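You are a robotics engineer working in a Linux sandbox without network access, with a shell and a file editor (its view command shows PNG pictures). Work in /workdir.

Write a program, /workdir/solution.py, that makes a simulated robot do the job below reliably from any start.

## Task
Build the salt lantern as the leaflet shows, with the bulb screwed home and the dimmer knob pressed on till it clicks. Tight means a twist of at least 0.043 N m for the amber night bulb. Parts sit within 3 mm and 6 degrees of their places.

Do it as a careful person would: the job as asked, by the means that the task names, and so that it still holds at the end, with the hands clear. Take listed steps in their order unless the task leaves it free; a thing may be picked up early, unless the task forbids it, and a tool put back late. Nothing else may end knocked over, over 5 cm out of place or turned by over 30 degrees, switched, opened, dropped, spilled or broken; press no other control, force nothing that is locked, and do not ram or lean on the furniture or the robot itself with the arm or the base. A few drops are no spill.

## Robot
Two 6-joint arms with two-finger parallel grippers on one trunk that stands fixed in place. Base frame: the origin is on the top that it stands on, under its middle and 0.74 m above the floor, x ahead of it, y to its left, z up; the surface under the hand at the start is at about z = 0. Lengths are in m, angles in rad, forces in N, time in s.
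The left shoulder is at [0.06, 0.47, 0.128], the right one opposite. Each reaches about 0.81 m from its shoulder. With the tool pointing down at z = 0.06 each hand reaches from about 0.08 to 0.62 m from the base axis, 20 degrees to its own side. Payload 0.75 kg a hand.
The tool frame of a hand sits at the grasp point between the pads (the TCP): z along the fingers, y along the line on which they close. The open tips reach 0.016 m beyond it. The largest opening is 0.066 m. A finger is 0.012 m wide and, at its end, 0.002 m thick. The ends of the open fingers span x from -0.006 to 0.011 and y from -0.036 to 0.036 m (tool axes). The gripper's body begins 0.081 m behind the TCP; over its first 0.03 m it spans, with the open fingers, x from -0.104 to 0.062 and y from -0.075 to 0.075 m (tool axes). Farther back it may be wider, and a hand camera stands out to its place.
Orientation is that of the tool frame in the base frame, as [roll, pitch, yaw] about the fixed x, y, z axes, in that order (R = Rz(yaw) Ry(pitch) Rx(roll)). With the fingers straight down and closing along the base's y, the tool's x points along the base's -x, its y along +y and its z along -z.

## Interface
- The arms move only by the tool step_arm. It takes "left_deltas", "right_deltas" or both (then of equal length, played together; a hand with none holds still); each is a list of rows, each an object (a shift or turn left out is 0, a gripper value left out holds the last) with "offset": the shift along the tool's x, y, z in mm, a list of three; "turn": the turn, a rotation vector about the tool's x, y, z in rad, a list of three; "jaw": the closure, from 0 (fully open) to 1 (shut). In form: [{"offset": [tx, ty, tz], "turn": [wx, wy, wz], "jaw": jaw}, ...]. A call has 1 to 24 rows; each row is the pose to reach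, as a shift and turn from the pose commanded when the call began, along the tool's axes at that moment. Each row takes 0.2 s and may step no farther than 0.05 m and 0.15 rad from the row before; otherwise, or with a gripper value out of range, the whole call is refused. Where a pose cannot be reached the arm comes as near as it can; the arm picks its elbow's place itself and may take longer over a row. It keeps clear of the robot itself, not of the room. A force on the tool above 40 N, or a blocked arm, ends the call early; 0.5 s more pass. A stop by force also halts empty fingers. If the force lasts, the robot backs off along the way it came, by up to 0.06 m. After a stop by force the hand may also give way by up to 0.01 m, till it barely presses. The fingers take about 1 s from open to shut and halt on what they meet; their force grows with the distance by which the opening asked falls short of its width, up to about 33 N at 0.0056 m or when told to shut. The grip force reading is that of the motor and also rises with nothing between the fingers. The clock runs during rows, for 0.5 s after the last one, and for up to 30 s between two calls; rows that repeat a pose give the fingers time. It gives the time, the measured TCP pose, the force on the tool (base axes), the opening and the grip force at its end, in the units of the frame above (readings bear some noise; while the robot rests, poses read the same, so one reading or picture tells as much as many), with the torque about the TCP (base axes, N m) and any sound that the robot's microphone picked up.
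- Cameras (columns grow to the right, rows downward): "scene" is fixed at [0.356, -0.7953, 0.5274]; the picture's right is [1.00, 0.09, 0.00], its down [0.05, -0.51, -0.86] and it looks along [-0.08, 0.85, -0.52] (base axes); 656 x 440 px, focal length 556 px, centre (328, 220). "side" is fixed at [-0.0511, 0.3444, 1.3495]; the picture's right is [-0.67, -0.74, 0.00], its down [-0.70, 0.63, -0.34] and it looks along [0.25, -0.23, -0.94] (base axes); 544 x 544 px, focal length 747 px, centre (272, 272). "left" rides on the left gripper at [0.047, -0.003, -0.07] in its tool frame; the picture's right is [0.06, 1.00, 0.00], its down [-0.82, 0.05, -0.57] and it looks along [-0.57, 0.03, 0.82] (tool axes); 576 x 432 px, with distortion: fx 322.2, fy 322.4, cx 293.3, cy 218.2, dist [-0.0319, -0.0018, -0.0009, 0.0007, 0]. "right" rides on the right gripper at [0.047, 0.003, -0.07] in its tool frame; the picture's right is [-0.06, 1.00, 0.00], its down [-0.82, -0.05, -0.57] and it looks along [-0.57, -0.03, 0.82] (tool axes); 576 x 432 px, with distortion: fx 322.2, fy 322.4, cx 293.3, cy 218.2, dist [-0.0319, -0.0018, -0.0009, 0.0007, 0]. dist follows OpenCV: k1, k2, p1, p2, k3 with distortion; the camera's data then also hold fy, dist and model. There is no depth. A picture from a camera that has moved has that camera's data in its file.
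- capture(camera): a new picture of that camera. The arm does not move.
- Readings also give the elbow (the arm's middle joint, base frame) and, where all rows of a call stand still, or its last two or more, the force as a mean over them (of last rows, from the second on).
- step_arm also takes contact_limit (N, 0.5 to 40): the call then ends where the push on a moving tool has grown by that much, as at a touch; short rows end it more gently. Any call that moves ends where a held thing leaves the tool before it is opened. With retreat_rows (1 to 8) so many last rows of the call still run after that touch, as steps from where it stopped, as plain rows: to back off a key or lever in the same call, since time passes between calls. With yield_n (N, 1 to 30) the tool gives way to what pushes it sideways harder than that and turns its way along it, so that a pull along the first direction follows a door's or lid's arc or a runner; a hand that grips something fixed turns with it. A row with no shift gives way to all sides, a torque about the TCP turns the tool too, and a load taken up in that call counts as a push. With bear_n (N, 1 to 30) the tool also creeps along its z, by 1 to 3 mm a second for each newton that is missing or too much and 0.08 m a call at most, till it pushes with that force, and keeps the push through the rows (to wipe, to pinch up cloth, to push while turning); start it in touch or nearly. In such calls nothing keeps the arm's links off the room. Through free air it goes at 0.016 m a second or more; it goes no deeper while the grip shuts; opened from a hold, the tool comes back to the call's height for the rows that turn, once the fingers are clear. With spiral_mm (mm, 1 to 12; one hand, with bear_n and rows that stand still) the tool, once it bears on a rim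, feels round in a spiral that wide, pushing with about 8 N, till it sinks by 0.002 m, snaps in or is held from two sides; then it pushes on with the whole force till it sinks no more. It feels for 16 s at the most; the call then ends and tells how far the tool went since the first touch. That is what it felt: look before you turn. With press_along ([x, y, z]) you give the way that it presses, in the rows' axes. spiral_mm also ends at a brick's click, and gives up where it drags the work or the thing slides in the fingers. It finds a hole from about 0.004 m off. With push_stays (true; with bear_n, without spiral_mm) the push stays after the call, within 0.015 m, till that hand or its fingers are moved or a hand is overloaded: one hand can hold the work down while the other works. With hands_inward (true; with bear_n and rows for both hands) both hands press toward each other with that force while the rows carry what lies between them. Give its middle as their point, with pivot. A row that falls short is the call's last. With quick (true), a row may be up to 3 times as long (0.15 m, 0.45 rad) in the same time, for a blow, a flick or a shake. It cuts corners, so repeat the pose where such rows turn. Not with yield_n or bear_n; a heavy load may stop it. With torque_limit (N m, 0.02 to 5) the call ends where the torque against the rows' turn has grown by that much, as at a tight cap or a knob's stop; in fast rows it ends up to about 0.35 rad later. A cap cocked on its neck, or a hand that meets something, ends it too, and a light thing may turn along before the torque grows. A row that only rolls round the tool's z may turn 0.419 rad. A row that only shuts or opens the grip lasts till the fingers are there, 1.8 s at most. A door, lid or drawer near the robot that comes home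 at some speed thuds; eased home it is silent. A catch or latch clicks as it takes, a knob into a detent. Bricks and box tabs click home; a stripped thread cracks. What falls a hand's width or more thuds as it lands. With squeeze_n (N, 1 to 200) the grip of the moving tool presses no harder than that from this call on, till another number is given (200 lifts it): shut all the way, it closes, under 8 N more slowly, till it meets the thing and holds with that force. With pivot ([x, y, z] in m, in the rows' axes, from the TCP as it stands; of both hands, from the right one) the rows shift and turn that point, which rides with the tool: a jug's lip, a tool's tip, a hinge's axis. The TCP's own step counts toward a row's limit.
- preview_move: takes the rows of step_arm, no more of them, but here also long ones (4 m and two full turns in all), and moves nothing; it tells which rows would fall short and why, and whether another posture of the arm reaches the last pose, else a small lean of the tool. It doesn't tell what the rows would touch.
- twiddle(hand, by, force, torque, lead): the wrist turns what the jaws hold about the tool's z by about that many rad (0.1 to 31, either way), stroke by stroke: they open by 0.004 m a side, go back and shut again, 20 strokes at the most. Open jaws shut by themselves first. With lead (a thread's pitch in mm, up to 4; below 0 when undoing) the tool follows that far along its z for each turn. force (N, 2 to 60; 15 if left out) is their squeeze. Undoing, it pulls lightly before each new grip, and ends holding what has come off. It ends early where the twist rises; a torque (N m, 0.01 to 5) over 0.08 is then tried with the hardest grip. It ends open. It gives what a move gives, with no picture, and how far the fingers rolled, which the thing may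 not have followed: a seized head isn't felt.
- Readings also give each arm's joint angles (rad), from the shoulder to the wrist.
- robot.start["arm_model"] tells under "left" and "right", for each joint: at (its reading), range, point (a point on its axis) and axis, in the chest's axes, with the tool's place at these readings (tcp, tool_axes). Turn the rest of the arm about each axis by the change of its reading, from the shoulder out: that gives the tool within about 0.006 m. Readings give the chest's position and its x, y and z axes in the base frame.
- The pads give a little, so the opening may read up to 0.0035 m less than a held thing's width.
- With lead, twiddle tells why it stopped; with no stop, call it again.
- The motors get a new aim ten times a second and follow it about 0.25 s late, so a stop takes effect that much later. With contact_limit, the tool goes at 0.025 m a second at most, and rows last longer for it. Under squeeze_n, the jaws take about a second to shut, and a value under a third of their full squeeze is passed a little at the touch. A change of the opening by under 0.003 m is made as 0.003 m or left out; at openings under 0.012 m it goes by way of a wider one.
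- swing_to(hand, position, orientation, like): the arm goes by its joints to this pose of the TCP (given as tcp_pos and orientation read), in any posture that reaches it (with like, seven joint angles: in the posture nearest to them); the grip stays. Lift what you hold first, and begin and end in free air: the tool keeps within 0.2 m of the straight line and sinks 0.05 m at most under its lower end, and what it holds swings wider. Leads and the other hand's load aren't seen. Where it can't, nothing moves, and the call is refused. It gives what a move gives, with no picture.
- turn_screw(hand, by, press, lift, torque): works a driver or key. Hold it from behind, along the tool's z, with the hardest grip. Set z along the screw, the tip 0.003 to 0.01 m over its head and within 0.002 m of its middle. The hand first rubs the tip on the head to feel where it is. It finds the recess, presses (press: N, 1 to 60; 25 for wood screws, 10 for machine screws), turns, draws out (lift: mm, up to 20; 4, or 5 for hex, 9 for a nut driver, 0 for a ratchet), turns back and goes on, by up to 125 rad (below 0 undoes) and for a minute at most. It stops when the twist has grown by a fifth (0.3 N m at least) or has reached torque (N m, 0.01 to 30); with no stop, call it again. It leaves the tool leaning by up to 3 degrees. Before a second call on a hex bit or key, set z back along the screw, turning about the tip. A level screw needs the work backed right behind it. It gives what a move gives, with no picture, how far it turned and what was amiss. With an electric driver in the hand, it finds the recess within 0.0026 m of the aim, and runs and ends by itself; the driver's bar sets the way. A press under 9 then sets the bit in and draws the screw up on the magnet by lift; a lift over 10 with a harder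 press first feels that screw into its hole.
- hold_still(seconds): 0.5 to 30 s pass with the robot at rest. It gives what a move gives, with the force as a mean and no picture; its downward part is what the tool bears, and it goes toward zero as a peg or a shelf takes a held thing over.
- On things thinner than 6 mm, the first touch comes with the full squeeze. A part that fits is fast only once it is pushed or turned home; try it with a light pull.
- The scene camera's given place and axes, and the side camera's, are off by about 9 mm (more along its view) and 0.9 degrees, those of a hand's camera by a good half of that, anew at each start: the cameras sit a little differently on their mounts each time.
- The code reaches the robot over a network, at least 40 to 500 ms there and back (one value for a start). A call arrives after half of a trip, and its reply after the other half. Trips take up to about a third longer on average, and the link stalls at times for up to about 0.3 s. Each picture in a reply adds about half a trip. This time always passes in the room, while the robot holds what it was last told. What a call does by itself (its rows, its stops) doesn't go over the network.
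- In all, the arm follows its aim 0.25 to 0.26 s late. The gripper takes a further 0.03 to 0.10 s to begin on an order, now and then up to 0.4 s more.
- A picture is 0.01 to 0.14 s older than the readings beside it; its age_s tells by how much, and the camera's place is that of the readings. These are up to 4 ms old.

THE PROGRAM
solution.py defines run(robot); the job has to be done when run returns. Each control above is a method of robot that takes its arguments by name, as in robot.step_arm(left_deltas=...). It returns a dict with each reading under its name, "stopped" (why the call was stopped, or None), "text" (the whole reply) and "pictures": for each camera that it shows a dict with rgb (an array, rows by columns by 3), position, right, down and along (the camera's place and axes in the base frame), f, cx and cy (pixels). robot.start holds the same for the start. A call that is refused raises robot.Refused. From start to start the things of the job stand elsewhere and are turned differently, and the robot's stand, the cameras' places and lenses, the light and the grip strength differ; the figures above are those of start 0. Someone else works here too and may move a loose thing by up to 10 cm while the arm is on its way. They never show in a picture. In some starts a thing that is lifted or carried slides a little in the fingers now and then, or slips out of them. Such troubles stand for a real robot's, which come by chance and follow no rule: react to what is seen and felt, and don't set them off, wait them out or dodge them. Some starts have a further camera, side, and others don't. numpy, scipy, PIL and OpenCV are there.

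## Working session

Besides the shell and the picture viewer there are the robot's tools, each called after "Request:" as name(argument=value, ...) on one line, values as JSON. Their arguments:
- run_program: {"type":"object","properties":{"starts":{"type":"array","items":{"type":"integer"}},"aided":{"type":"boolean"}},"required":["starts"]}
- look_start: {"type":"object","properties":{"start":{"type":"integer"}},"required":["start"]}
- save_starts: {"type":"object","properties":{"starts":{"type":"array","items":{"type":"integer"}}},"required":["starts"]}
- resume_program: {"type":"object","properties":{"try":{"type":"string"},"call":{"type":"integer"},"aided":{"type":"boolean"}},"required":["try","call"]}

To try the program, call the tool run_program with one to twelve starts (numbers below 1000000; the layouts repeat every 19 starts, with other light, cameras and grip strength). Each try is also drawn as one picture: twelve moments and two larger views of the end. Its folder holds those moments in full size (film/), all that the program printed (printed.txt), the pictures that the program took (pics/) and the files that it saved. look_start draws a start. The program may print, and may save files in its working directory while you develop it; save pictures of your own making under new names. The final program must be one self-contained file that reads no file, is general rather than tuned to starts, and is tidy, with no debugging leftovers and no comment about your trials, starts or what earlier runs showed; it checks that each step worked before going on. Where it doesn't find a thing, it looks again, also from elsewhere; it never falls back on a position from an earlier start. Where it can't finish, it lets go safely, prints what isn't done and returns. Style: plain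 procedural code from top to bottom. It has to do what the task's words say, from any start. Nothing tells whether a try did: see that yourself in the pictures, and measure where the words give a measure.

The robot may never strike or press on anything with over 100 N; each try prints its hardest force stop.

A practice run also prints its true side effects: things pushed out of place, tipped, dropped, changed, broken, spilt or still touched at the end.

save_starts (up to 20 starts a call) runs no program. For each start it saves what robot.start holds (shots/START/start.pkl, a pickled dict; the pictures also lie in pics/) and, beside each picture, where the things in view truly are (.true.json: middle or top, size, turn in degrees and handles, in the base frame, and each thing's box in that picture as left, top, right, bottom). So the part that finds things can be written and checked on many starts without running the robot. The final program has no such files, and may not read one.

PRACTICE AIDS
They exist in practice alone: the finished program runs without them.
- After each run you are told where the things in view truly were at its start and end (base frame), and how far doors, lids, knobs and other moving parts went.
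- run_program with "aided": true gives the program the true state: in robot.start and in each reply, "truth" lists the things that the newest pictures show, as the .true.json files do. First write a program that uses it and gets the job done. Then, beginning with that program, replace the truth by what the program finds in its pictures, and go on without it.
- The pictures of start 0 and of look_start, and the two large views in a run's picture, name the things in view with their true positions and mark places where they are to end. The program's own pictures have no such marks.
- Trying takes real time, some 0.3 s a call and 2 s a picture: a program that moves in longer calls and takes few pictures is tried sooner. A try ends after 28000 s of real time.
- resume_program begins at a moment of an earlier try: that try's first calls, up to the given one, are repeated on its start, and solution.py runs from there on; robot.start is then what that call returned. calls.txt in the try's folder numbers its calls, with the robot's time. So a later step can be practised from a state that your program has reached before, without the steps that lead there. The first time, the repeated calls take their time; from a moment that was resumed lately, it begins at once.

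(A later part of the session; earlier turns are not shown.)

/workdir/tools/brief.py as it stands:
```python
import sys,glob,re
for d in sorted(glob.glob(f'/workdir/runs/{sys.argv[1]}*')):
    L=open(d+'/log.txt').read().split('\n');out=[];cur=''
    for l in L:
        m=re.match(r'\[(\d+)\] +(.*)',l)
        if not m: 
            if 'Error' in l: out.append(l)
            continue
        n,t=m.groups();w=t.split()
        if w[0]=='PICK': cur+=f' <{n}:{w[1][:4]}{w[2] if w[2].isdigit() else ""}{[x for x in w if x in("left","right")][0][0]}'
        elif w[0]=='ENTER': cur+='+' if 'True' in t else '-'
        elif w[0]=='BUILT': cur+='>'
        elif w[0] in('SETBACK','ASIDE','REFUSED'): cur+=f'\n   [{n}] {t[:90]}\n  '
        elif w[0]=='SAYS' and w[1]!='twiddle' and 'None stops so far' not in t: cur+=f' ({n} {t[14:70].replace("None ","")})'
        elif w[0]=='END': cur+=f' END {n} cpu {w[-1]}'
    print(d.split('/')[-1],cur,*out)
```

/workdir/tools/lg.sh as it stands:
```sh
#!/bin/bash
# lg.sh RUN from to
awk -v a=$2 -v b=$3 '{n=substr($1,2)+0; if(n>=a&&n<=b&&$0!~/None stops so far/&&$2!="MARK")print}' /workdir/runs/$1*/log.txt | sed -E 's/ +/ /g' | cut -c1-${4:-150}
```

Request:
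run_program(starts=[100,101,102,103,104,105,106,107,108,109,110,111], aided=true)

```text
start 100: the program ran to its end; ended at 1275 s after 523 calls; force stops 0; side effects: none; picture: runs/033_start100/film.png
truly, at the start (base frame, m): lantern plinth middle [0.315, -0.011, 0.034], turned 96.0 degrees; brass reflector middle [0.134, -0.241, 0.009], turned 23.0 degrees; grooved post middle [0.311, -0.141, 0.069], turned -91.0 degrees; grooved post middle [0.31, -0.211, 0.069], turned -91.0 degrees; grooved post middle [0.381, -0.142, 0.069], turned -91.0 degrees; grooved post middle [0.38, -0.212, 0.069], turned -91.0 degrees; salt tile middle [0.225, 0.185, 0.056], turned -91.0 degrees; salt tile middle [0.275, 0.184, 0.056], turned -91.0 degrees; salt tile middle [0.325, 0.184, 0.056], turned -91.0 degrees; salt tile middle [0.375, 0.183, 0.056], turned -91.0 degrees; lantern roof middle [0.283, 0.344, 0.026], turned -91.0 degrees; salt dome middle [0.193, -0.357, 0.027], turned -139.0 degrees; amber night bulb middle [0.314, -0.299, 0.019], turned -86.0 degrees; brass dimmer knob middle [0.342, -0.362, 0.014], turned -178.0 degrees; project board middle [0.298, 0.009, 0.011], turned -91.0 degrees; lantern leaflet middle [0.566, 0.035, 0.133], turned -90.0 degrees
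truly, at the end (base frame, m): lantern plinth middle [0.312, -0.009, 0.034], turned 94.0 degrees; brass reflector middle [0.294, -0.011, 0.042], turned 133.0 degrees; grooved post middle [0.244, -0.069, 0.085], turned -176.0 degrees; grooved post middle [0.344, 0.047, 0.085], turned 4.0 degrees; grooved post middle [0.236, 0.04, 0.085], turned 94.0 degrees; grooved post middle [0.352, -0.06, 0.085], turned -86.0 degrees; salt tile middle [0.351, -0.006, 0.086], turned 95.0 degrees; salt tile middle [0.298, -0.066, 0.086], turned -175.0 degrees; salt tile middle [0.238, -0.013, 0.086], turned 94.0 degrees; salt tile middle [0.29, 0.046, 0.086], turned 3.0 degrees; lantern roof middle [0.295, -0.01, 0.144], turned 94.0 degrees; salt dome middle [0.293, -0.01, 0.163], turned 1.0 degrees; amber night bulb middle [0.294, -0.01, 0.078], turned -111.0 degrees; brass dimmer knob middle [0.39, -0.003, 0.044], turned 114.0 degrees
The lantern is built.

start 101: the program ran to its end; ended at 1255 s after 541 calls; force stops 0; side effects: none; picture: runs/033_start101/film.png
truly, at the start (base frame, m): lantern plinth middle [0.332, 0.053, 0.034], turned -91.0 degrees; brass reflector middle [0.216, -0.159, 0.012], turned 176.0 degrees; grooved post middle [0.363, -0.097, 0.069], turned -91.0 degrees; grooved post middle [0.362, -0.167, 0.069], turned -91.0 degrees; grooved post middle [0.433, -0.098, 0.069], turned -91.0 degrees; grooved post middle [0.432, -0.168, 0.069], turned -91.0 degrees; salt tile middle [0.278, 0.229, 0.056], turned -91.0 degrees; salt tile middle [0.328, 0.228, 0.056], turned -91.0 degrees; salt tile middle [0.378, 0.228, 0.056], turned -91.0 degrees; salt tile middle [0.428, 0.227, 0.056], turned -91.0 degrees; lantern roof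 middle [0.335, 0.388, 0.026], turned -91.0 degrees; salt dome middle [0.195, -0.256, 0.025], turned 61.0 degrees; amber night bulb middle [0.418, -0.353, 0.019], turned -142.0 degrees; brass dimmer knob middle [0.372, -0.336, 0.014], turned 54.0 degrees; project board middle [0.35, 0.053, 0.011], turned -91.0 degrees; lantern leaflet middle [0.616, 0.064, 0.133], turned -92.0 degrees
truly, at the end (base frame, m): lantern plinth middle [0.332, 0.054, 0.034], turned -91.0 degrees; brass reflector middle [0.351, 0.054, 0.042], turned 9.0 degrees; grooved post middle [0.405, 0.108, 0.085], turned 0.0 degrees; grooved post middle [0.297, 0.109, 0.085], turned 89.0 degrees; grooved post middle [0.295, 0.001, 0.085], turned 178.0 degrees; grooved post middle [0.403, -0.001, 0.085], turned -91.0 degrees; salt tile middle [0.349, -0.002, 0.086], turned -1.0 degrees; salt tile middle [0.406, 0.052, 0.086], turned -92.0 degrees; salt tile middle [0.294, 0.055, 0.086], turned 89.0 degrees; salt tile middle [0.351, 0.109, 0.086], turned -1.0 degrees; lantern roof middle [0.351, 0.055, 0.144], turned 89.0 degrees; salt dome middle [0.351, 0.055, 0.163], turned -60.0 degrees; amber night bulb middle [0.35, 0.054, 0.078], turned 36.0 degrees; brass dimmer knob middle [0.254, 0.055, 0.044], turned -143.0 degrees; pillow mist middle [0.136, -0.77, 0.046], turned -90.0 degrees; tray middle [0.306, -0.8, 0.018], turned -90.0 degrees
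The lantern is built.

start 102: the program ran to its end; ended at 1133 s after 530 calls; force stops 0; side effects: none; picture: runs/033_start102/film.png
truly, at the start (base frame, m): lantern plinth middle [0.255, 0.133, 0.034], turned 90.0 degrees; brass reflector middle [0.172, -0.143, 0.012], turned 84.0 degrees; grooved post middle [0.321, -0.05, 0.069], turned -90.0 degrees; grooved post middle [0.321, -0.12, 0.069], turned -90.0 degrees; grooved post middle [0.391, -0.05, 0.069], turned -90.0 degrees; grooved post middle [0.391, -0.12, 0.069], turned -90.0 degrees; salt tile middle [0.231, 0.275, 0.056], turned -90.0 degrees; salt tile middle [0.281, 0.275, 0.056], turned -90.0 degrees; salt tile middle [0.331, 0.275, 0.056], turned -90.0 degrees; salt tile middle [0.381, 0.275, 0.056], turned -90.0 degrees; lantern roof middle [0.286, 0.435, 0.026], turned -90.0 degrees; salt dome middle [0.21, -0.28, 0.027], turned -162.0 degrees; amber night bulb middle [0.359, -0.288, 0.019], turned -175.0 degrees; brass dimmer knob middle [0.179, -0.058, 0.014], turned -143.0 degrees; project board middle [0.306, 0.1, 0.011], turned -90.0 degrees; lantern leaflet middle [0.563, 0.184, 0.133], turned -89.0 degrees
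truly, at the end (base frame, m): lantern plinth middle [0.254, 0.133, 0.034], turned 90.0 degrees; brass reflector middle [0.236, 0.132, 0.042], turned 160.0 degrees; grooved post middle [0.291, 0.186, 0.085], turned 0.0 degrees; grooved post middle [0.182, 0.079, 0.085], turned 179.0 degrees; grooved post middle [0.182, 0.187, 0.085], turned 90.0 degrees; grooved post middle [0.29, 0.079, 0.085], turned -91.0 degrees; salt tile middle [0.18, 0.134, 0.086], turned -91.0 degrees; salt tile middle [0.236, 0.077, 0.086], turned 180.0 degrees; salt tile middle [0.293, 0.132, 0.086], turned -90.0 degrees; salt tile middle [0.236, 0.189, 0.086], turned 0.0 degrees; lantern roof middle [0.236, 0.133, 0.144], turned -1.0 degrees; salt dome middle [0.236, 0.133, 0.163], turned -11.0 degrees; amber night bulb middle [0.236, 0.133, 0.078], turned -149.0 degrees; brass dimmer knob middle [0.332, 0.133, 0.044], turned -52.0 degrees; lantern leaflet middle [0.563, 0.184, 0.133], turned -89.0 degrees; tray middle [0.256, -0.75, 0.018], turned -90.0 degrees
The lantern is built.

start 103: the program ran to its end; ended at 1246 s after 555 calls; force stops 0; side effects: none; picture: runs/033_start103/film.png
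truly, at the start (base frame, m): lantern plinth middle [0.331, -0.048, 0.034], turned -112.0 degrees; brass reflector middle [0.107, -0.251, 0.006], turned 134.0 degrees; grooved post middle [0.371, -0.2, 0.069], turned -90.0 degrees; grooved post middle [0.371, -0.269, 0.069], turned -90.0 degrees; grooved post middle [0.441, -0.2, 0.069], turned -90.0 degrees; grooved post middle [0.441, -0.269, 0.069], turned -90.0 degrees; salt tile middle [0.281, 0.125, 0.056], turned -90.0 degrees; salt tile middle [0.331, 0.125, 0.056], turned -90.0 degrees; salt tile middle [0.381, 0.125, 0.056], turned -90.0 degrees; salt tile middle [0.431, 0.125, 0.056], turned -90.0 degrees; lantern roof middle [0.336, 0.285, 0.026], turned -90.0 degrees; salt dome middle [0.222, -0.399, 0.027], turned -175.0 degrees; amber night bulb middle [0.314, -0.3, 0.019], turned -28.0 degrees; brass dimmer knob middle [0.355, -0.377, 0.014], turned -175.0 degrees; project board middle [0.356, -0.049, 0.011], turned -90.0 degrees; lantern leaflet middle [0.621, -0.09, 0.133], turned -90.0 degrees
truly, at the end (base frame, m): lantern plinth middle [0.331, -0.048, 0.034], turned -112.0 degrees; brass reflector middle [0.347, -0.055, 0.042], turned 22.0 degrees; grooved post middle [0.318, 0.016, 0.085], turned 68.0 degrees; grooved post middle [0.378, -0.124, 0.085], turned -112.0 degrees; grooved post middle [0.418, -0.024, 0.085], turned -22.0 degrees; grooved post middle [0.277, -0.084, 0.085], turned 158.0 degrees; salt tile middle [0.327, -0.106, 0.086], turned 158.0 degrees; salt tile middle [0.4, -0.074, 0.086], turned -112.0 degrees; salt tile middle [0.369, -0.002, 0.086], turned -22.0 degrees; salt tile middle [0.296, -0.033, 0.086], turned -112.0 degrees; lantern roof middle [0.348,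 -0.054, 0.144], turned 158.0 degrees; salt dome middle [0.348, -0.054, 0.163], turned 75.0 degrees; amber night bulb middle [0.348, -0.054, 0.078], turned 1.0 degrees; brass dimmer knob middle [0.259, -0.019, 0.044], turned 72.0 degrees
The lantern is built.

start 104: the program ran to its end; ended at 1109 s after 509 calls; force stops 0; side effects: none; picture: runs/033_start104/film.png
truly, at the start (base frame, m): lantern plinth middle [0.264, 0.01, 0.034], turned 178.0 degrees; brass reflector middle [0.165, -0.271, 0.011], turned -177.0 degrees; grooved post middle [0.322, -0.14, 0.069], turned -90.0 degrees; grooved post middle [0.323, -0.21, 0.069], turned -90.0 degrees; grooved post middle [0.392, -0.139, 0.069], turned -90.0 degrees; grooved post middle [0.393, -0.209, 0.069], turned -90.0 degrees; salt tile middle [0.231, 0.185, 0.056], turned -90.0 degrees; salt tile middle [0.281, 0.185, 0.056], turned -90.0 degrees; salt tile middle [0.331, 0.185, 0.056], turned -90.0 degrees; salt tile middle [0.381, 0.186, 0.056], turned -90.0 degrees; lantern roof middle [0.285, 0.345, 0.026], turned -90.0 degrees; salt dome middle [0.201, -0.365, 0.027], turned 8.0 degrees; amber night bulb middle [0.177, -0.175, 0.019], turned -162.0 degrees; brass dimmer knob middle [0.261, -0.297, 0.014], turned 6.0 degrees; project board middle [0.307, 0.01, 0.011], turned -90.0 degrees; lantern leaflet middle [0.562, -0.021, 0.133], turned -90.0 degrees
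truly, at the end (base frame, m): lantern plinth middle [0.264, 0.01, 0.034], turned 178.0 degrees; brass reflector middle [0.263, -0.008, 0.042], turned 2.0 degrees; grooved post middle [0.32, 0.044, 0.085], turned -2.0 degrees; grooved post middle [0.316, -0.064, 0.085], turned -92.0 degrees; grooved post middle [0.207, -0.06, 0.085], turned 178.0 degrees; grooved post middle [0.211, 0.048, 0.085], turned 88.0 degrees; salt tile middle [0.265, 0.049, 0.086], turned -2.0 degrees; salt tile middle [0.208, -0.006, 0.086], turned -92.0 degrees; salt tile middle [0.26, -0.064, 0.086], turned -3.0 degrees; salt tile middle [0.32, -0.011, 0.086], turned 89.0 degrees; lantern roof middle [0.264, -0.008, 0.144], turned 88.0 degrees; salt dome middle [0.264, -0.008, 0.163], turned -173.0 degrees; amber night bulb middle [0.264, -0.008, 0.078], turned -59.0 degrees; brass dimmer knob middle [0.267, 0.088, 0.044], turned -104.0 degrees
The lantern is built.

start 105: the program ran to its end; ended at 1310 s after 535 calls; force stops 0; side effects: none; picture: runs/033_start105/film.png
truly, at the start (base frame, m): lantern plinth middle [0.289, 0.003, 0.034], turned -90.0 degrees; brass reflector middle [0.195, -0.248, 0.012], turned 176.0 degrees; grooved post middle [0.323, -0.147, 0.069], turned -90.0 degrees; grooved post middle [0.323, -0.217, 0.069], turned -90.0 degrees; grooved post middle [0.393, -0.146, 0.069], turned -90.0 degrees; grooved post middle [0.393, -0.216, 0.069], turned -90.0 degrees; salt tile middle [0.23, 0.178, 0.056], turned -90.0 degrees; salt tile middle [0.28, 0.178, 0.056], turned -90.0 degrees; salt tile middle [0.33, 0.178, 0.056], turned -90.0 degrees; salt tile middle [0.38, 0.179, 0.056], turned -90.0 degrees; lantern roof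 middle [0.284, 0.338, 0.026], turned -90.0 degrees; salt dome middle [0.207, -0.366, 0.027], turned 171.0 degrees; amber night bulb middle [0.103, -0.128, 0.013], turned 47.0 degrees; brass dimmer knob middle [0.389, -0.265, 0.014], turned -15.0 degrees; project board middle [0.307, 0.003, 0.011], turned -90.0 degrees; lantern leaflet middle [0.567, -0.007, 0.133], turned -90.0 degrees
truly, at the end (base frame, m): lantern plinth middle [0.288, 0.003, 0.034], turned -90.0 degrees; brass reflector middle [0.306, 0.004, 0.042], turned 81.0 degrees; grooved post middle [0.359, 0.058, 0.085], turned 0.0 degrees; grooved post middle [0.253, -0.051, 0.085], turned -179.0 degrees; grooved post middle [0.36, -0.05, 0.085], turned -89.0 degrees; grooved post middle [0.251, 0.057, 0.085], turned 91.0 degrees; salt tile middle [0.305, 0.06, 0.086], turned 1.0 degrees; salt tile middle [0.25, 0.003, 0.086], turned 91.0 degrees; salt tile middle [0.306, -0.052, 0.086], turned 0.0 degrees; salt tile middle [0.361, 0.005, 0.086], turned -89.0 degrees; lantern roof middle [0.305, 0.005, 0.144], turned 91.0 degrees; salt dome middle [0.305, 0.004, 0.163], turned 83.0 degrees; amber night bulb middle [0.306, 0.004, 0.078], turned 65.0 degrees; brass dimmer knob middle [0.21, 0.003, 0.044], turned -114.0 degrees
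Setback: the knob slipped out of the fingers.
The lantern is built.

start 106: the program ran to its end; ended at 1354 s after 534 calls; force stops 0; side effects: none; picture: runs/033_start106/film.png
truly, at the start (base frame, m): lantern plinth middle [0.288, 0.0, 0.034], turned -90.0 degrees; brass reflector middle [0.042, -0.22, 0.006], turned -109.0 degrees; grooved post middle [0.321, -0.15, 0.069], turned -90.0 degrees; grooved post middle [0.321, -0.22, 0.069], turned -90.0 degrees; grooved post middle [0.391, -0.15, 0.069], turned -90.0 degrees; grooved post middle [0.391, -0.22, 0.069], turned -90.0 degrees; salt tile middle [0.231, 0.175, 0.056], turned -90.0 degrees; salt tile middle [0.281, 0.175, 0.056], turned -90.0 degrees; salt tile middle [0.331, 0.175, 0.056], turned -90.0 degrees; salt tile middle [0.381, 0.175, 0.056], turned -90.0 degrees; lantern roof middle [0.286, 0.335, 0.026], turned -90.0 degrees; salt dome middle [0.159, -0.355, 0.026], turned 132.0 degrees; amber night bulb middle [0.139, 0.091, 0.013], turned -155.0 degrees; brass dimmer knob middle [0.41, -0.381, 0.014], turned -52.0 degrees; project board middle [0.306, 0.0, 0.011], turned -90.0 degrees; lantern leaflet middle [0.564, -0.024, 0.133], turned -91.0 degrees
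truly, at the end (base frame, m): lantern plinth middle [0.288, 0.001, 0.034], turned -90.0 degrees; brass reflector middle [0.306, 0.0, 0.042], turned -94.0 degrees; grooved post middle [0.36, 0.055, 0.085], turned 0.0 degrees; grooved post middle [0.252, 0.055, 0.085], turned 90.0 degrees; grooved post middle [0.36, -0.053, 0.085], turned -89.0 degrees; grooved post middle [0.252, -0.054, 0.085], turned -180.0 degrees; salt tile middle [0.306, -0.056, 0.086], turned -179.0 degrees; salt tile middle [0.25, 0.0, 0.086], turned -90.0 degrees; salt tile middle [0.306, 0.057, 0.086], turned 0.0 degrees; salt tile middle [0.362, 0.002, 0.086], turned 90.0 degrees; lantern roof middle [0.306, 0.001, 0.144], turned 0.0 degrees; salt dome middle [0.306, 0.001, 0.163], turned -91.0 degrees; amber night bulb middle [0.306, 0.001, 0.078], turned 125.0 degrees; brass dimmer knob middle [0.21, 0.0, 0.044], turned -141.0 degrees
The lantern is built.

start 107: the program ran to its end; ended at 1211 s after 536 calls; force stops 0; side effects: none; picture: runs/033_start107/film.png
truly, at the start (base frame, m): lantern plinth middle [0.328, 0.048, 0.034], turned -90.0 degrees; brass reflector middle [0.184, -0.252, 0.009], turned 30.0 degrees; grooved post middle [0.36, -0.102, 0.069], turned -90.0 degrees; grooved post middle [0.36, -0.172, 0.069], turned -90.0 degrees; grooved post middle [0.43, -0.103, 0.069], turned -90.0 degrees; grooved post middle [0.43, -0.173, 0.069], turned -90.0 degrees; salt tile middle [0.271, 0.223, 0.056], turned -90.0 degrees; salt tile middle [0.321, 0.223, 0.056], turned -90.0 degrees; salt tile middle [0.371, 0.223, 0.056], turned -90.0 degrees; salt tile middle [0.421, 0.222, 0.056], turned -90.0 degrees; lantern roof middle [0.327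, 0.383, 0.026], turned -90.0 degrees; salt dome middle [0.275, -0.272, 0.027], turned -90.0 degrees; amber night bulb middle [0.566, -0.211, 0.013], turned -156.0 degrees; brass dimmer knob middle [0.471, -0.186, 0.014], turned -80.0 degrees; project board middle [0.346, 0.048, 0.011], turned -90.0 degrees; lantern leaflet middle [0.606, 0.045, 0.133], turned -88.0 degrees
truly, at the end (base frame, m): lantern plinth middle [0.327, 0.049, 0.034], turned -90.0 degrees; brass reflector middle [0.345, 0.049, 0.042], turned -75.0 degrees; grooved post middle [0.399, 0.104, 0.085], turned 0.0 degrees; grooved post middle [0.291, 0.104, 0.085], turned 90.0 degrees; grooved post middle [0.291, -0.005, 0.085], turned 180.0 degrees; grooved post middle [0.399, -0.005, 0.085], turned -90.0 degrees; salt tile middle [0.401, 0.05, 0.086], turned -89.0 degrees; salt tile middle [0.344, -0.007, 0.086], turned 0.0 degrees; salt tile middle [0.345, 0.106, 0.086], turned 1.0 degrees; salt tile middle [0.29, 0.05, 0.086], turned 90.0 degrees; lantern roof middle [0.346, 0.05, 0.144], turned 90.0 degrees; salt dome middle [0.345, 0.05, 0.163], turned 90.0 degrees; amber night bulb middle [0.345, 0.049, 0.078], turned 95.0 degrees; brass dimmer knob middle [0.249, 0.049, 0.044], turned -167.0 degrees; pillow mist middle [0.136, -0.77, 0.046], turned -90.0 degrees; tray middle [0.306, -0.8, 0.018], turned -90.0 degrees
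The lantern is built.

start 108: the program ran to its end; ended at 1178 s after 525 calls; force stops 0; side effects: none; picture: runs/033_start108/film.png
truly, at the start (base frame, m): lantern plinth middle [0.329, 0.079, 0.034], turned 96.0 degrees; brass reflector middle [0.111, -0.101, 0.006], turned -58.0 degrees; grooved post middle [0.323, -0.042, 0.069], turned -90.0 degrees; grooved post middle [0.323, -0.112, 0.069], turned -90.0 degrees; grooved post middle [0.393, -0.042, 0.069], turned -90.0 degrees; grooved post middle [0.393, -0.112, 0.069], turned -90.0 degrees; salt tile middle [0.233, 0.283, 0.056], turned -90.0 degrees; salt tile middle [0.283, 0.283, 0.056], turned -90.0 degrees; salt tile middle [0.333, 0.283, 0.056], turned -90.0 degrees; salt tile middle [0.383, 0.283, 0.056], turned -90.0 degrees; lantern roof middle [0.288, 0.443, 0.026], turned -90.0 degrees; salt dome middle [0.218, -0.176, 0.027], turned 164.0 degrees; amber night bulb middle [0.235, -0.294, 0.019], turned 52.0 degrees; brass dimmer knob middle [0.443, -0.248, 0.014], turned 52.0 degrees; project board middle [0.308, 0.108, 0.011], turned -90.0 degrees; lantern leaflet middle [0.561, 0.1, 0.133], turned -90.0 degrees
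truly, at the end (base frame, m): lantern plinth middle [0.328, 0.08, 0.034], turned 95.0 degrees; brass reflector middle [0.311, 0.078, 0.042], turned 51.0 degrees; grooved post middle [0.359, 0.137, 0.085], turned 5.0 degrees; grooved post middle [0.261, 0.019, 0.085], turned -174.0 degrees; grooved post middle [0.251, 0.127, 0.085], turned 95.0 degrees; grooved post middle [0.369, 0.03, 0.085], turned -85.0 degrees; salt tile middle [0.315, 0.023, 0.086], turned -174.0 degrees; salt tile middle [0.304, 0.134, 0.086], turned 6.0 degrees; salt tile middle [0.367, 0.083, 0.086], turned -85.0 degrees; salt tile middle [0.254, 0.073, 0.086], turned 95.0 degrees; lantern roof middle [0.311, 0.079, 0.144], turned -175.0 degrees; salt dome middle [0.311, 0.078, 0.163], turned -162.0 degrees; amber night bulb middle [0.31, 0.078, 0.078], turned -22.0 degrees; tray middle [0.256, -0.75, 0.018], turned -90.0 degrees; project board middle [0.308, 0.108, 0.011], turned -90.0 degrees; pillow mist middle [0.086, -0.72, 0.046], turned -90.0 degrees
Setback: the roof slipped out of the fingers.
The lantern is built.

start 109: the program ran to its end; ended at 1408 s after 606 calls; force stops 0; side effects: none; picture: runs/033_start109/film.png
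truly, at the start (base frame, m): lantern plinth middle [0.328, 0.056, 0.034], turned -89.0 degrees; brass reflector middle [0.225, -0.187, 0.012], turned 37.0 degrees; grooved post middle [0.363, -0.093, 0.069], turned -89.0 degrees; grooved post middle [0.364, -0.163, 0.069], turned -89.0 degrees; grooved post middle [0.433, -0.092, 0.069], turned -89.0 degrees; grooved post middle [0.434, -0.162, 0.069], turned -89.0 degrees; salt tile middle [0.269, 0.23, 0.056], turned -89.0 degrees; salt tile middle [0.319, 0.231, 0.056], turned -89.0 degrees; salt tile middle [0.369, 0.232, 0.056], turned -89.0 degrees; salt tile middle [0.419, 0.233, 0.056], turned -89.0 degrees; lantern roof middle [0.321, 0.391, 0.026], turned -89.0 degrees; salt dome middle [0.221, -0.302, 0.027], turned 141.0 degrees; amber night bulb middle [0.304, -0.352, 0.019], turned 36.0 degrees; brass dimmer knob middle [0.386, -0.334, 0.014], turned 146.0 degrees; project board middle [0.346, 0.056, 0.011], turned -89.0 degrees; lantern leaflet middle [0.617, 0.043, 0.133], turned -89.0 degrees
truly, at the end (base frame, m): lantern plinth middle [0.329, 0.054, 0.034], turned -89.0 degrees; brass reflector middle [0.347, 0.055, 0.042], turned 173.0 degrees; grooved post middle [0.4, 0.109, 0.085], turned 2.0 degrees; grooved post middle [0.292, 0.108, 0.085], turned 91.0 degrees; grooved post middle [0.471, 0.0, 0.033], turned -87.0 degrees; grooved post middle [0.176, 0.041, 0.031], turned 67.0 degrees; salt tile middle [0.354, -0.007, 0.086], turned -178.0 degrees; salt tile middle [0.403, 0.055, 0.086], turned 90.0 degrees; salt tile middle [0.291, 0.055, 0.086], turned 91.0 degrees; salt tile middle [0.347, 0.111, 0.086], turned 0.0 degrees; lantern roof middle [0.347, 0.054, 0.143], turned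 -180.0 degrees; salt dome middle [0.347, 0.055, 0.162], turned -66.0 degrees; amber night bulb middle [0.347, 0.055, 0.078], turned 35.0 degrees; brass dimmer knob middle [0.251, 0.053, 0.044], turned -79.0 degrees; pillow mist middle [0.136, -0.77, 0.046], turned -90.0 degrees; tray middle [0.306, -0.8, 0.018], turned -90.0 degrees
Setback: the knob did not click.
The lantern is built.

start 110: the program ran to its end; ended at 1431 s after 544 calls; force stops 0; side effects: none; picture: runs/033_start110/film.png
truly, at the start (base frame, m): lantern plinth middle [0.269, -0.002, 0.034], turned 10.0 degrees; brass reflector middle [0.184, -0.202, 0.012], turned -109.0 degrees; grooved post middle [0.321, -0.15, 0.069], turned -90.0 degrees; grooved post middle [0.321, -0.22, 0.069], turned -90.0 degrees; grooved post middle [0.391, -0.15, 0.069], turned -90.0 degrees; grooved post middle [0.391, -0.22, 0.069], turned -90.0 degrees; salt tile middle [0.231, 0.175, 0.056], turned -90.0 degrees; salt tile middle [0.281, 0.175, 0.056], turned -90.0 degrees; salt tile middle [0.331, 0.175, 0.056], turned -90.0 degrees; salt tile middle [0.381, 0.175, 0.056], turned -90.0 degrees; lantern roof middle [0.286, 0.335, 0.026], turned -90.0 degrees; salt dome middle [0.236, -0.32, 0.027], turned -90.0 degrees; amber night bulb middle [0.292, -0.312, 0.019], turned 95.0 degrees; brass dimmer knob middle [0.214, -0.406, 0.014], turned -12.0 degrees; project board middle [0.306, 0.0, 0.011], turned -90.0 degrees; lantern leaflet middle [0.567, 0.001, 0.133], turned -89.0 degrees
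truly, at the end (base frame, m): lantern plinth middle [0.269, -0.002, 0.034], turned 10.0 degrees; brass reflector middle [0.266, 0.015, 0.042], turned -97.0 degrees; grooved post middle [0.222, -0.047, 0.085], turned -170.0 degrees; grooved post middle [0.311, 0.078, 0.085], turned 10.0 degrees; grooved post middle [0.329, -0.029, 0.085], turned -80.0 degrees; grooved post middle [0.204, 0.06, 0.085], turned 100.0 degrees; salt tile middle [0.277, -0.039, 0.086], turned -170.0 degrees; salt tile middle [0.322, 0.024, 0.086], turned -80.0 degrees; salt tile middle [0.21, 0.007, 0.086], turned -80.0 degrees; salt tile middle [0.257, 0.072, 0.086], turned 10.0 degrees; lantern roof middle [0.266, 0.016, 0.144], turned 99.0 degrees; salt dome middle [0.267, 0.016, 0.163], turned -172.0 degrees; amber night bulb middle [0.266, 0.016, 0.078], turned -99.0 degrees; brass dimmer knob middle [0.283, -0.079, 0.044], turned 4.0 degrees
Setback: another part lay in the way of the bulb.
The lantern is built.

start 111: the program ran to its end; ended at 1024 s after 431 calls; force stops 0; side effects: none; picture: runs/033_start111/film.png
truly, at the start (base frame, m): lantern plinth middle [0.262, -0.042, 0.034], turned -96.0 degrees; brass reflector middle [0.144, -0.286, 0.009], turned -52.0 degrees; grooved post middle [0.321, -0.2, 0.069], turned -90.0 degrees; grooved post middle [0.321, -0.27, 0.069], turned -90.0 degrees; grooved post middle [0.391, -0.2, 0.069], turned -90.0 degrees; grooved post middle [0.391, -0.27, 0.069], turned -90.0 degrees; salt tile middle [0.231, 0.125, 0.056], turned -90.0 degrees; salt tile middle [0.281, 0.125, 0.056], turned -90.0 degrees; salt tile middle [0.331, 0.125, 0.056], turned -90.0 degrees; salt tile middle [0.381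, 0.125, 0.056], turned -90.0 degrees; lantern roof middle [0.286, 0.285, 0.026], turned -90.0 degrees; salt dome middle [0.182, -0.376, 0.027], turned 120.0 degrees; amber night bulb middle [0.434, -0.29, 0.019], turned 149.0 degrees; brass dimmer knob middle [0.261, -0.33, 0.014], turned 23.0 degrees; project board middle [0.306, -0.05, 0.011], turned -90.0 degrees; lantern leaflet middle [0.564, -0.123, 0.133], turned -89.0 degrees
truly, at the end (base frame, m): lantern plinth middle [0.263, -0.045, 0.034], turned -97.0 degrees; brass reflector middle [0.281, -0.047, 0.042], turned -148.0 degrees; grooved post middle [0.233, 0.013, 0.085], turned 83.0 degrees; grooved post middle [0.22, -0.094, 0.085], turned 173.0 degrees; grooved post middle [0.34, 0.0, 0.085], turned -7.0 degrees; grooved post middle [0.328, -0.107, 0.085], turned -97.0 degrees; salt tile middle [0.231, 0.125, 0.056], turned -90.0 degrees; salt tile middle [0.281, 0.125, 0.056], turned -90.0 degrees; salt tile middle [0.338, 0.126, 0.056], turned -90.0 degrees; salt tile middle [0.381, 0.125, 0.056], turned -90.0 degrees; lantern roof middle [0.286, 0.285, 0.026], turned -90.0 degrees; salt dome middle [0.182, -0.376, 0.027], turned 120.0 degrees; amber night bulb middle [0.28, -0.047, 0.078], turned 45.0 degrees; brass dimmer knob middle [0.185, -0.036, 0.044], turned -54.0 degrees; lantern leaflet middle [0.564, -0.123, 0.133], turned -89.0 degrees
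Setback: the knob slipped out of the fingers.
Setback: the tile seems to lie where the hands cannot take it.
Setback: the tile seems to lie where the hands cannot take it.
Setback: the tile seems to lie where the hands cannot take it.
Setback: the tile seems to lie where the hands cannot take it.
Setback: the tile seems to lie where the hands cannot take it.
Setback: the tile seems to lie where the hands cannot take it.
Setback: the tile seems to lie where the hands cannot take it.
Setback: the tile seems to lie where the hands cannot take it.
Setback: the tile seems to lie where the hands cannot take it.
Not done: tile, tile, tile, tile, roof, dome.
```

```bash
cd /workdir; python3 tools/brief.py 033_start109; python3 tools/brief.py 033_start111 | head -8; tools/lg.sh 033_start109 215 420 150 | grep -E "ENTER|BUILT|PICK|SAYS|SETB"
```

```text
033_start109  <31:knobr+>
   [76] SETBACK pressing the knob the knob did not click
   (88 heard: snap) <89:reflr+> <123:bulbr <137:bulbl+> <212:post2l+> <243:post3r+> <275:post1r+> <306:post0r+> <339:tile0l++++++> <441:tile1l+> <477:tile3l+> <507:tile2l+> <543:roofl+> <571:domer+> END 606 cpu 94.92
033_start111  <36:knobr (47 stopped in row 11 (right hand): the held thing left the )
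   [47] SETBACK knob the knob slipped out of the fingers
   <55:knobr+> (99 heard: snap) <100:reflr+> <134:bulbr <147:bulbl <163:bulbr+> <232:post1r+> <261:post3r+> <296:post0r+> <324:post2r+>
   [369] SETBACK tile the tile seems to lie where the hands cannot take it
  
   [377] SETBACK tile the tile seems to lie where the hands cannot take it
  
   [385] SETBACK tile the tile seems to lie where the hands cannot take it
[235] ENTER post 2 True 8.65
[242] BUILT post 2 2 [-0.3 -0.2 0.4 -0.1 0.1 -0.4] 0.91/257
[243] PICK post 3 right tilt 20 z 72
[265] ENTER post 3 True 8.89
[272] BUILT post 3 3 [-0.2 -0.5 -2.8 -0.4 0.3 0.5] 0.97/122
[275] PICK post 1 right tilt 20 z 72
[297] ENTER post 1 True 9.16
[304] BUILT post 1 1 [ 0.1 -0.3 0.6 -0.1 0. -0.2] 0.94/107
[306] PICK post 0 right tilt 0 z 72
[330] ENTER post 0 True 8.27
[337] BUILT post 0 0 [-0.3 0.1 -0.4 0.1 0.1 -0.6] 0.91/228
[339] PICK tile 0 left tilt -20 z 70
[361] ENTER tile 0 True 9.66
[375] ENTER tile 0 True 7.49
[389] ENTER tile 0 True 8.43
[403] ENTER tile 0 True 8.66
[417] ENTER tile 0 True 8.27
```

View /workdir/runs/033_start109/film.png

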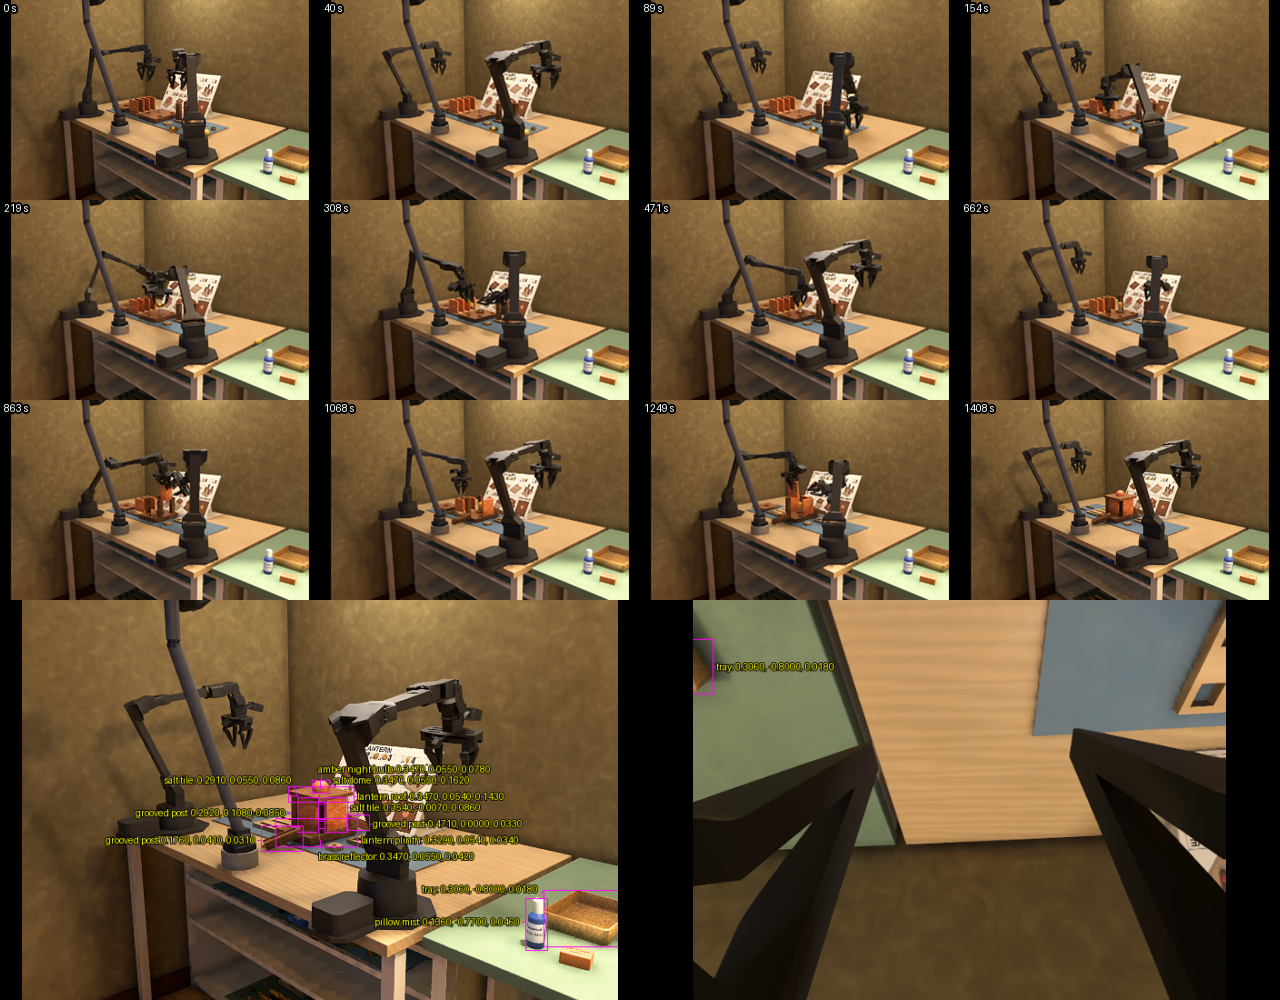

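```bash
cd /workdir; ls; wc -l src/*; tools/lg.sh 033_start109 339 440 200 | head -150
```

```text
dev
pics
runs
shots
solution.py
src
start0
tools
v
    92 src/a_math.py
   376 src/b_edges.py
   116 src/c_parts.py
   162 src/d_arm.py
   285 src/e_move.py
   365 src/f_see.py
   212 src/g_find.py
   147 src/g_hunt.py
   276 src/h_grip.py
   312 src/i_handle.py
   191 src/i_raise.py
   249 src/j_steps.py
  2783 total
[339] PICK tile 0 left tilt -20 z 70
[344] eye tile 0 [ 0.3 0.4 0. -0. 0. 0. ] 0.95/74
[346] eye tile 0 [ 0. 0.1 0. 0. -0. -0.1] 0.88/41
[349] got [-0.6 0. 0. ] F [ 0.3 -1.7 7.5] gap 11.2
[351] look off slip [0.2 0.1 0.5 0.3 0. 0.1] 0.96/57
[355] carry off [-1.4 -1.9 -3.5 -0.4 0.5 -0. ] F [-1.1 0.5 -4.6] gap 11.2
[356] carry off [ 0.1 -0.2 -1.6 0.1 0.4 -0.1] F [-2.3 6. -4.2] gap 11.2
[358] look off [-0.1 -1.5 -0.8 -0.3 0.3 -0.1] slip [0.5 0.1 0.3 0.1 0.4 0. ] 0.90/154
[359] carry off [-0.3 -0.6 -1.7 -0.2 0.1 -0.2] F [-2.9 6. -4.8] gap 11.2
[361] look off [-0.4 -0.6 -1.8 -0.2 0.2 -0.1] slip [ 0.7 0.1 0.3 0.1 0.4 -0. ] 0.83/144
[361] ENTER tile 0 True 9.66
[363] carry off [ 3. 3.6 14.7 0.5 -1.5 0.7] F [-1.9 3.9 15.7] gap 11.2
[364] carry off [ 3.7 4.5 18.6 0.9 -2.2 0.8] F [-2.8 6.4 17.4] gap 11.2
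[366] look off [ 2.1 3.6 18.7 -0.4 -0.9 0.3] slip [-0.2 -0.1 0.6 -1.1 1.6 0.9] 0.83/113
[369] carry off [ 0.3 -2.2 -9.6 -0.7 1. -0.1] F [ 2.8 -6.8 -0.7] gap 11.2
[370] carry off [-1.3 0. -0.2 0.1 0.1 -0.2] F [-2.5 6.1 -5.1] gap 11.2
[372] look off [-1.1 -0.8 -0.4 0.1 -0.7 0.3] slip [ 0.8 -0.1 0.4 -0.5 1.7 0.2] 0.86/152
[373] carry off [-0.1 0.6 0.5 0.2 0.2 0.1] F [-3. 6.1 -4.6] gap 11.2
[375] look off [0.3 0.6 0.3 0.3 0.1 0.1] slip [ 0.7 -0.1 0.5 -0.6 1.6 0.1] 0.85/136
[375] ENTER tile 0 True 7.49
[377] carry off [ 2.7 4.2 14. 0.7 -1.8 1.4] F [-2.8 4.3 15.7] gap 11.2
[378] carry off [ 3.3 4.7 16.4 0.9 -2.1 1.4] F [-3.5 7.2 15.1] gap 11.6
[380] look off [ 3.1 4.8 16.5 0.9 -2.1 1.6] slip [ 0.7 -0.1 0.5 -0.6 1.6 0.1] 0.44/108
[383] carry off [ 0.7 -2. -4.1 -0.3 0.4 0. ] F [ 2.6 -6.4 0.3] gap 11.2
[384] carry off [-0.5 0.8 -0. 0.1 0.1 -0.2] F [-2. 6.3 -4.6] gap 11.2
[386] look off [-0.7 -1.3 -0.2 -1.8 0.2 -0.1] slip [ 0.5 -0.1 1. -0.6 3.4 -0.1] 0.84/154
[387] carry off [-0.3 0.6 -0.4 -0. 0.2 -0.1] F [-2.5 5.9 -4.6] gap 11.2
[389] look off [-0.2 0.7 -0.4 0. 0.2 -0.2] slip [ 0.5 -0.1 0.8 -0.6 3.4 0. ] 0.76/143
[389] ENTER tile 0 True 8.43
[391] carry off [ 2.5 3.7 13.9 0.7 -1.9 1.4] F [-3.6 5.7 13.3] gap 11.2
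[392] carry off [ 3.1 4.4 15.7 1. -2.1 1.5] F [-4.4 9.3 16. ] gap 11.6
[394] look off [ 2.8 1.6 16.5 -0.7 -1.7 1.2] slip [ 1.2 -0.1 -0.5 -0.8 5. 0.7] 0.51/109
[397] carry off [-0. -0.2 -2.1 -0.2 -0.1 -0.3] F [ 1.9 -7.6 -0.5] gap 11.2
[398] carry off [ 0. -0.8 0.6 0.1 -0.2 -0.4] F [-1.7 6.2 -3.5] gap 11.2
[400] look off [ 0. 0. -0.1 0.3 -0.7 -0. ] slip [ 0.9 -0.1 0.8 -0.6 4.7 -0. ] 0.82/153
[401] carry off [-0.2 -0. -0.6 0. 0.1 0.1] F [-2.4 5.8 -4.4] gap 11.2
[403] look off [-0.2 0.3 -0.7 -0. 0.1 0.2] slip [ 0.6 -0.1 0.9 -0.6 4.8 -0.1] 0.79/141
[403] ENTER tile 0 True 8.66
[405] carry off [ 6.7 4.4 13.3 1. -2.3 1.2] F [-0.4 0.8 12.9] gap 11.2
[406] carry off [ 8.2 4.7 17.4 1. -3. 1.6] F [-0.8 2.6 12.8] gap 11.2
[408] look off [ 8.1 4.8 17.1 1. -2.8 1.7] slip [ 0.5 0. 1.1 -0.7 4.8 -0.1] 0.76/141
[411] carry off [ 0.5 -0.2 -0.2 -0.2 0.2 -0. ] F [ 3.3 -6.3 -0.2] gap 11.2
[412] carry off [-0.6 1.4 2. 0.2 -0. 0.2] F [-1.8 3.2 -2.7] gap 11.2
[414] look off [-0.2 1.1 2.4 0.2 -0.5 0.1] slip [ 0.7 -0. 1.1 -0.4 4.9 -0.2] 0.84/152
[415] carry off [ 0.1 -0.1 0. -0. 0.1 -0.1] F [-2.8 5.8 -4.6] gap 11.2
[417] look off [-0.2 -0.1 -0.4 -0.2 0.1 -0.2] slip [ 0.6 -0. 1.1 -0.4 5. -0.1] 0.83/140
[417] ENTER tile 0 True 8.27
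[419] carry off [ 6.1 4.3 13.9 1.1 -2.3 1.5] F [ 0.3 1.4 11.5] gap 11.2
[420] carry off [ 7.1 4.3 16.2 1. -3.1 1.7] F [-0.6 3.5 13.5] gap 11.2
[422] look off [ 7.3 4.1 16.3 0.9 -2.9 1.9] slip [ 0.6 0.1 1.3 -0.5 5.1 -0.2] 0.74/132
[425] carry off [-0.5 0.7 -0.2 0.1 -0.1 0.3] F [ 3.3 -6.9 -0.1] gap 11.2
[426] carry off [-0.2 1. 0.4 0.5 -0.1 -0.1] F [-2.8 5.2 -4.7] gap 11.2
[428] look off [-0.1 1.1 0.7 0.9 -0.4 -0.3] slip [ 0.6 -0. 1.1 -0.3 4.7 -0.1] 0.88/154
[429] carry off [-0. 0.4 0.6 0.1 -0.1 -0.1] F [-2.5 5.5 -4.3] gap 11.2
[431] look off [-0.3 0.4 0.4 -0. 0. -0.1] slip [ 0.6 0. 1. -0.3 4.9 -0.1] 0.77/141
[431] ENTER tile 0 True 7.56
[433] carry off [ 4.4 7.6 14. 1.2 -2.4 1.7] F [ 0.9 1. 12.3] gap 11.2
[434] carry off [ 5.1 6.6 15.8 0.9 -3.1 2.1] F [-1.1 5. 13.1] gap 11.2
[436] look off [ 5.3 6.9 15.9 0.7 -3. 2.2] slip [ 0.6 0.1 1.1 -0.3 5. -0.1] 0.74/139
[440] BUILT tile 0 0 [-1.1 -0. -4. -0. 0.2 0.8] 0.64/107
```

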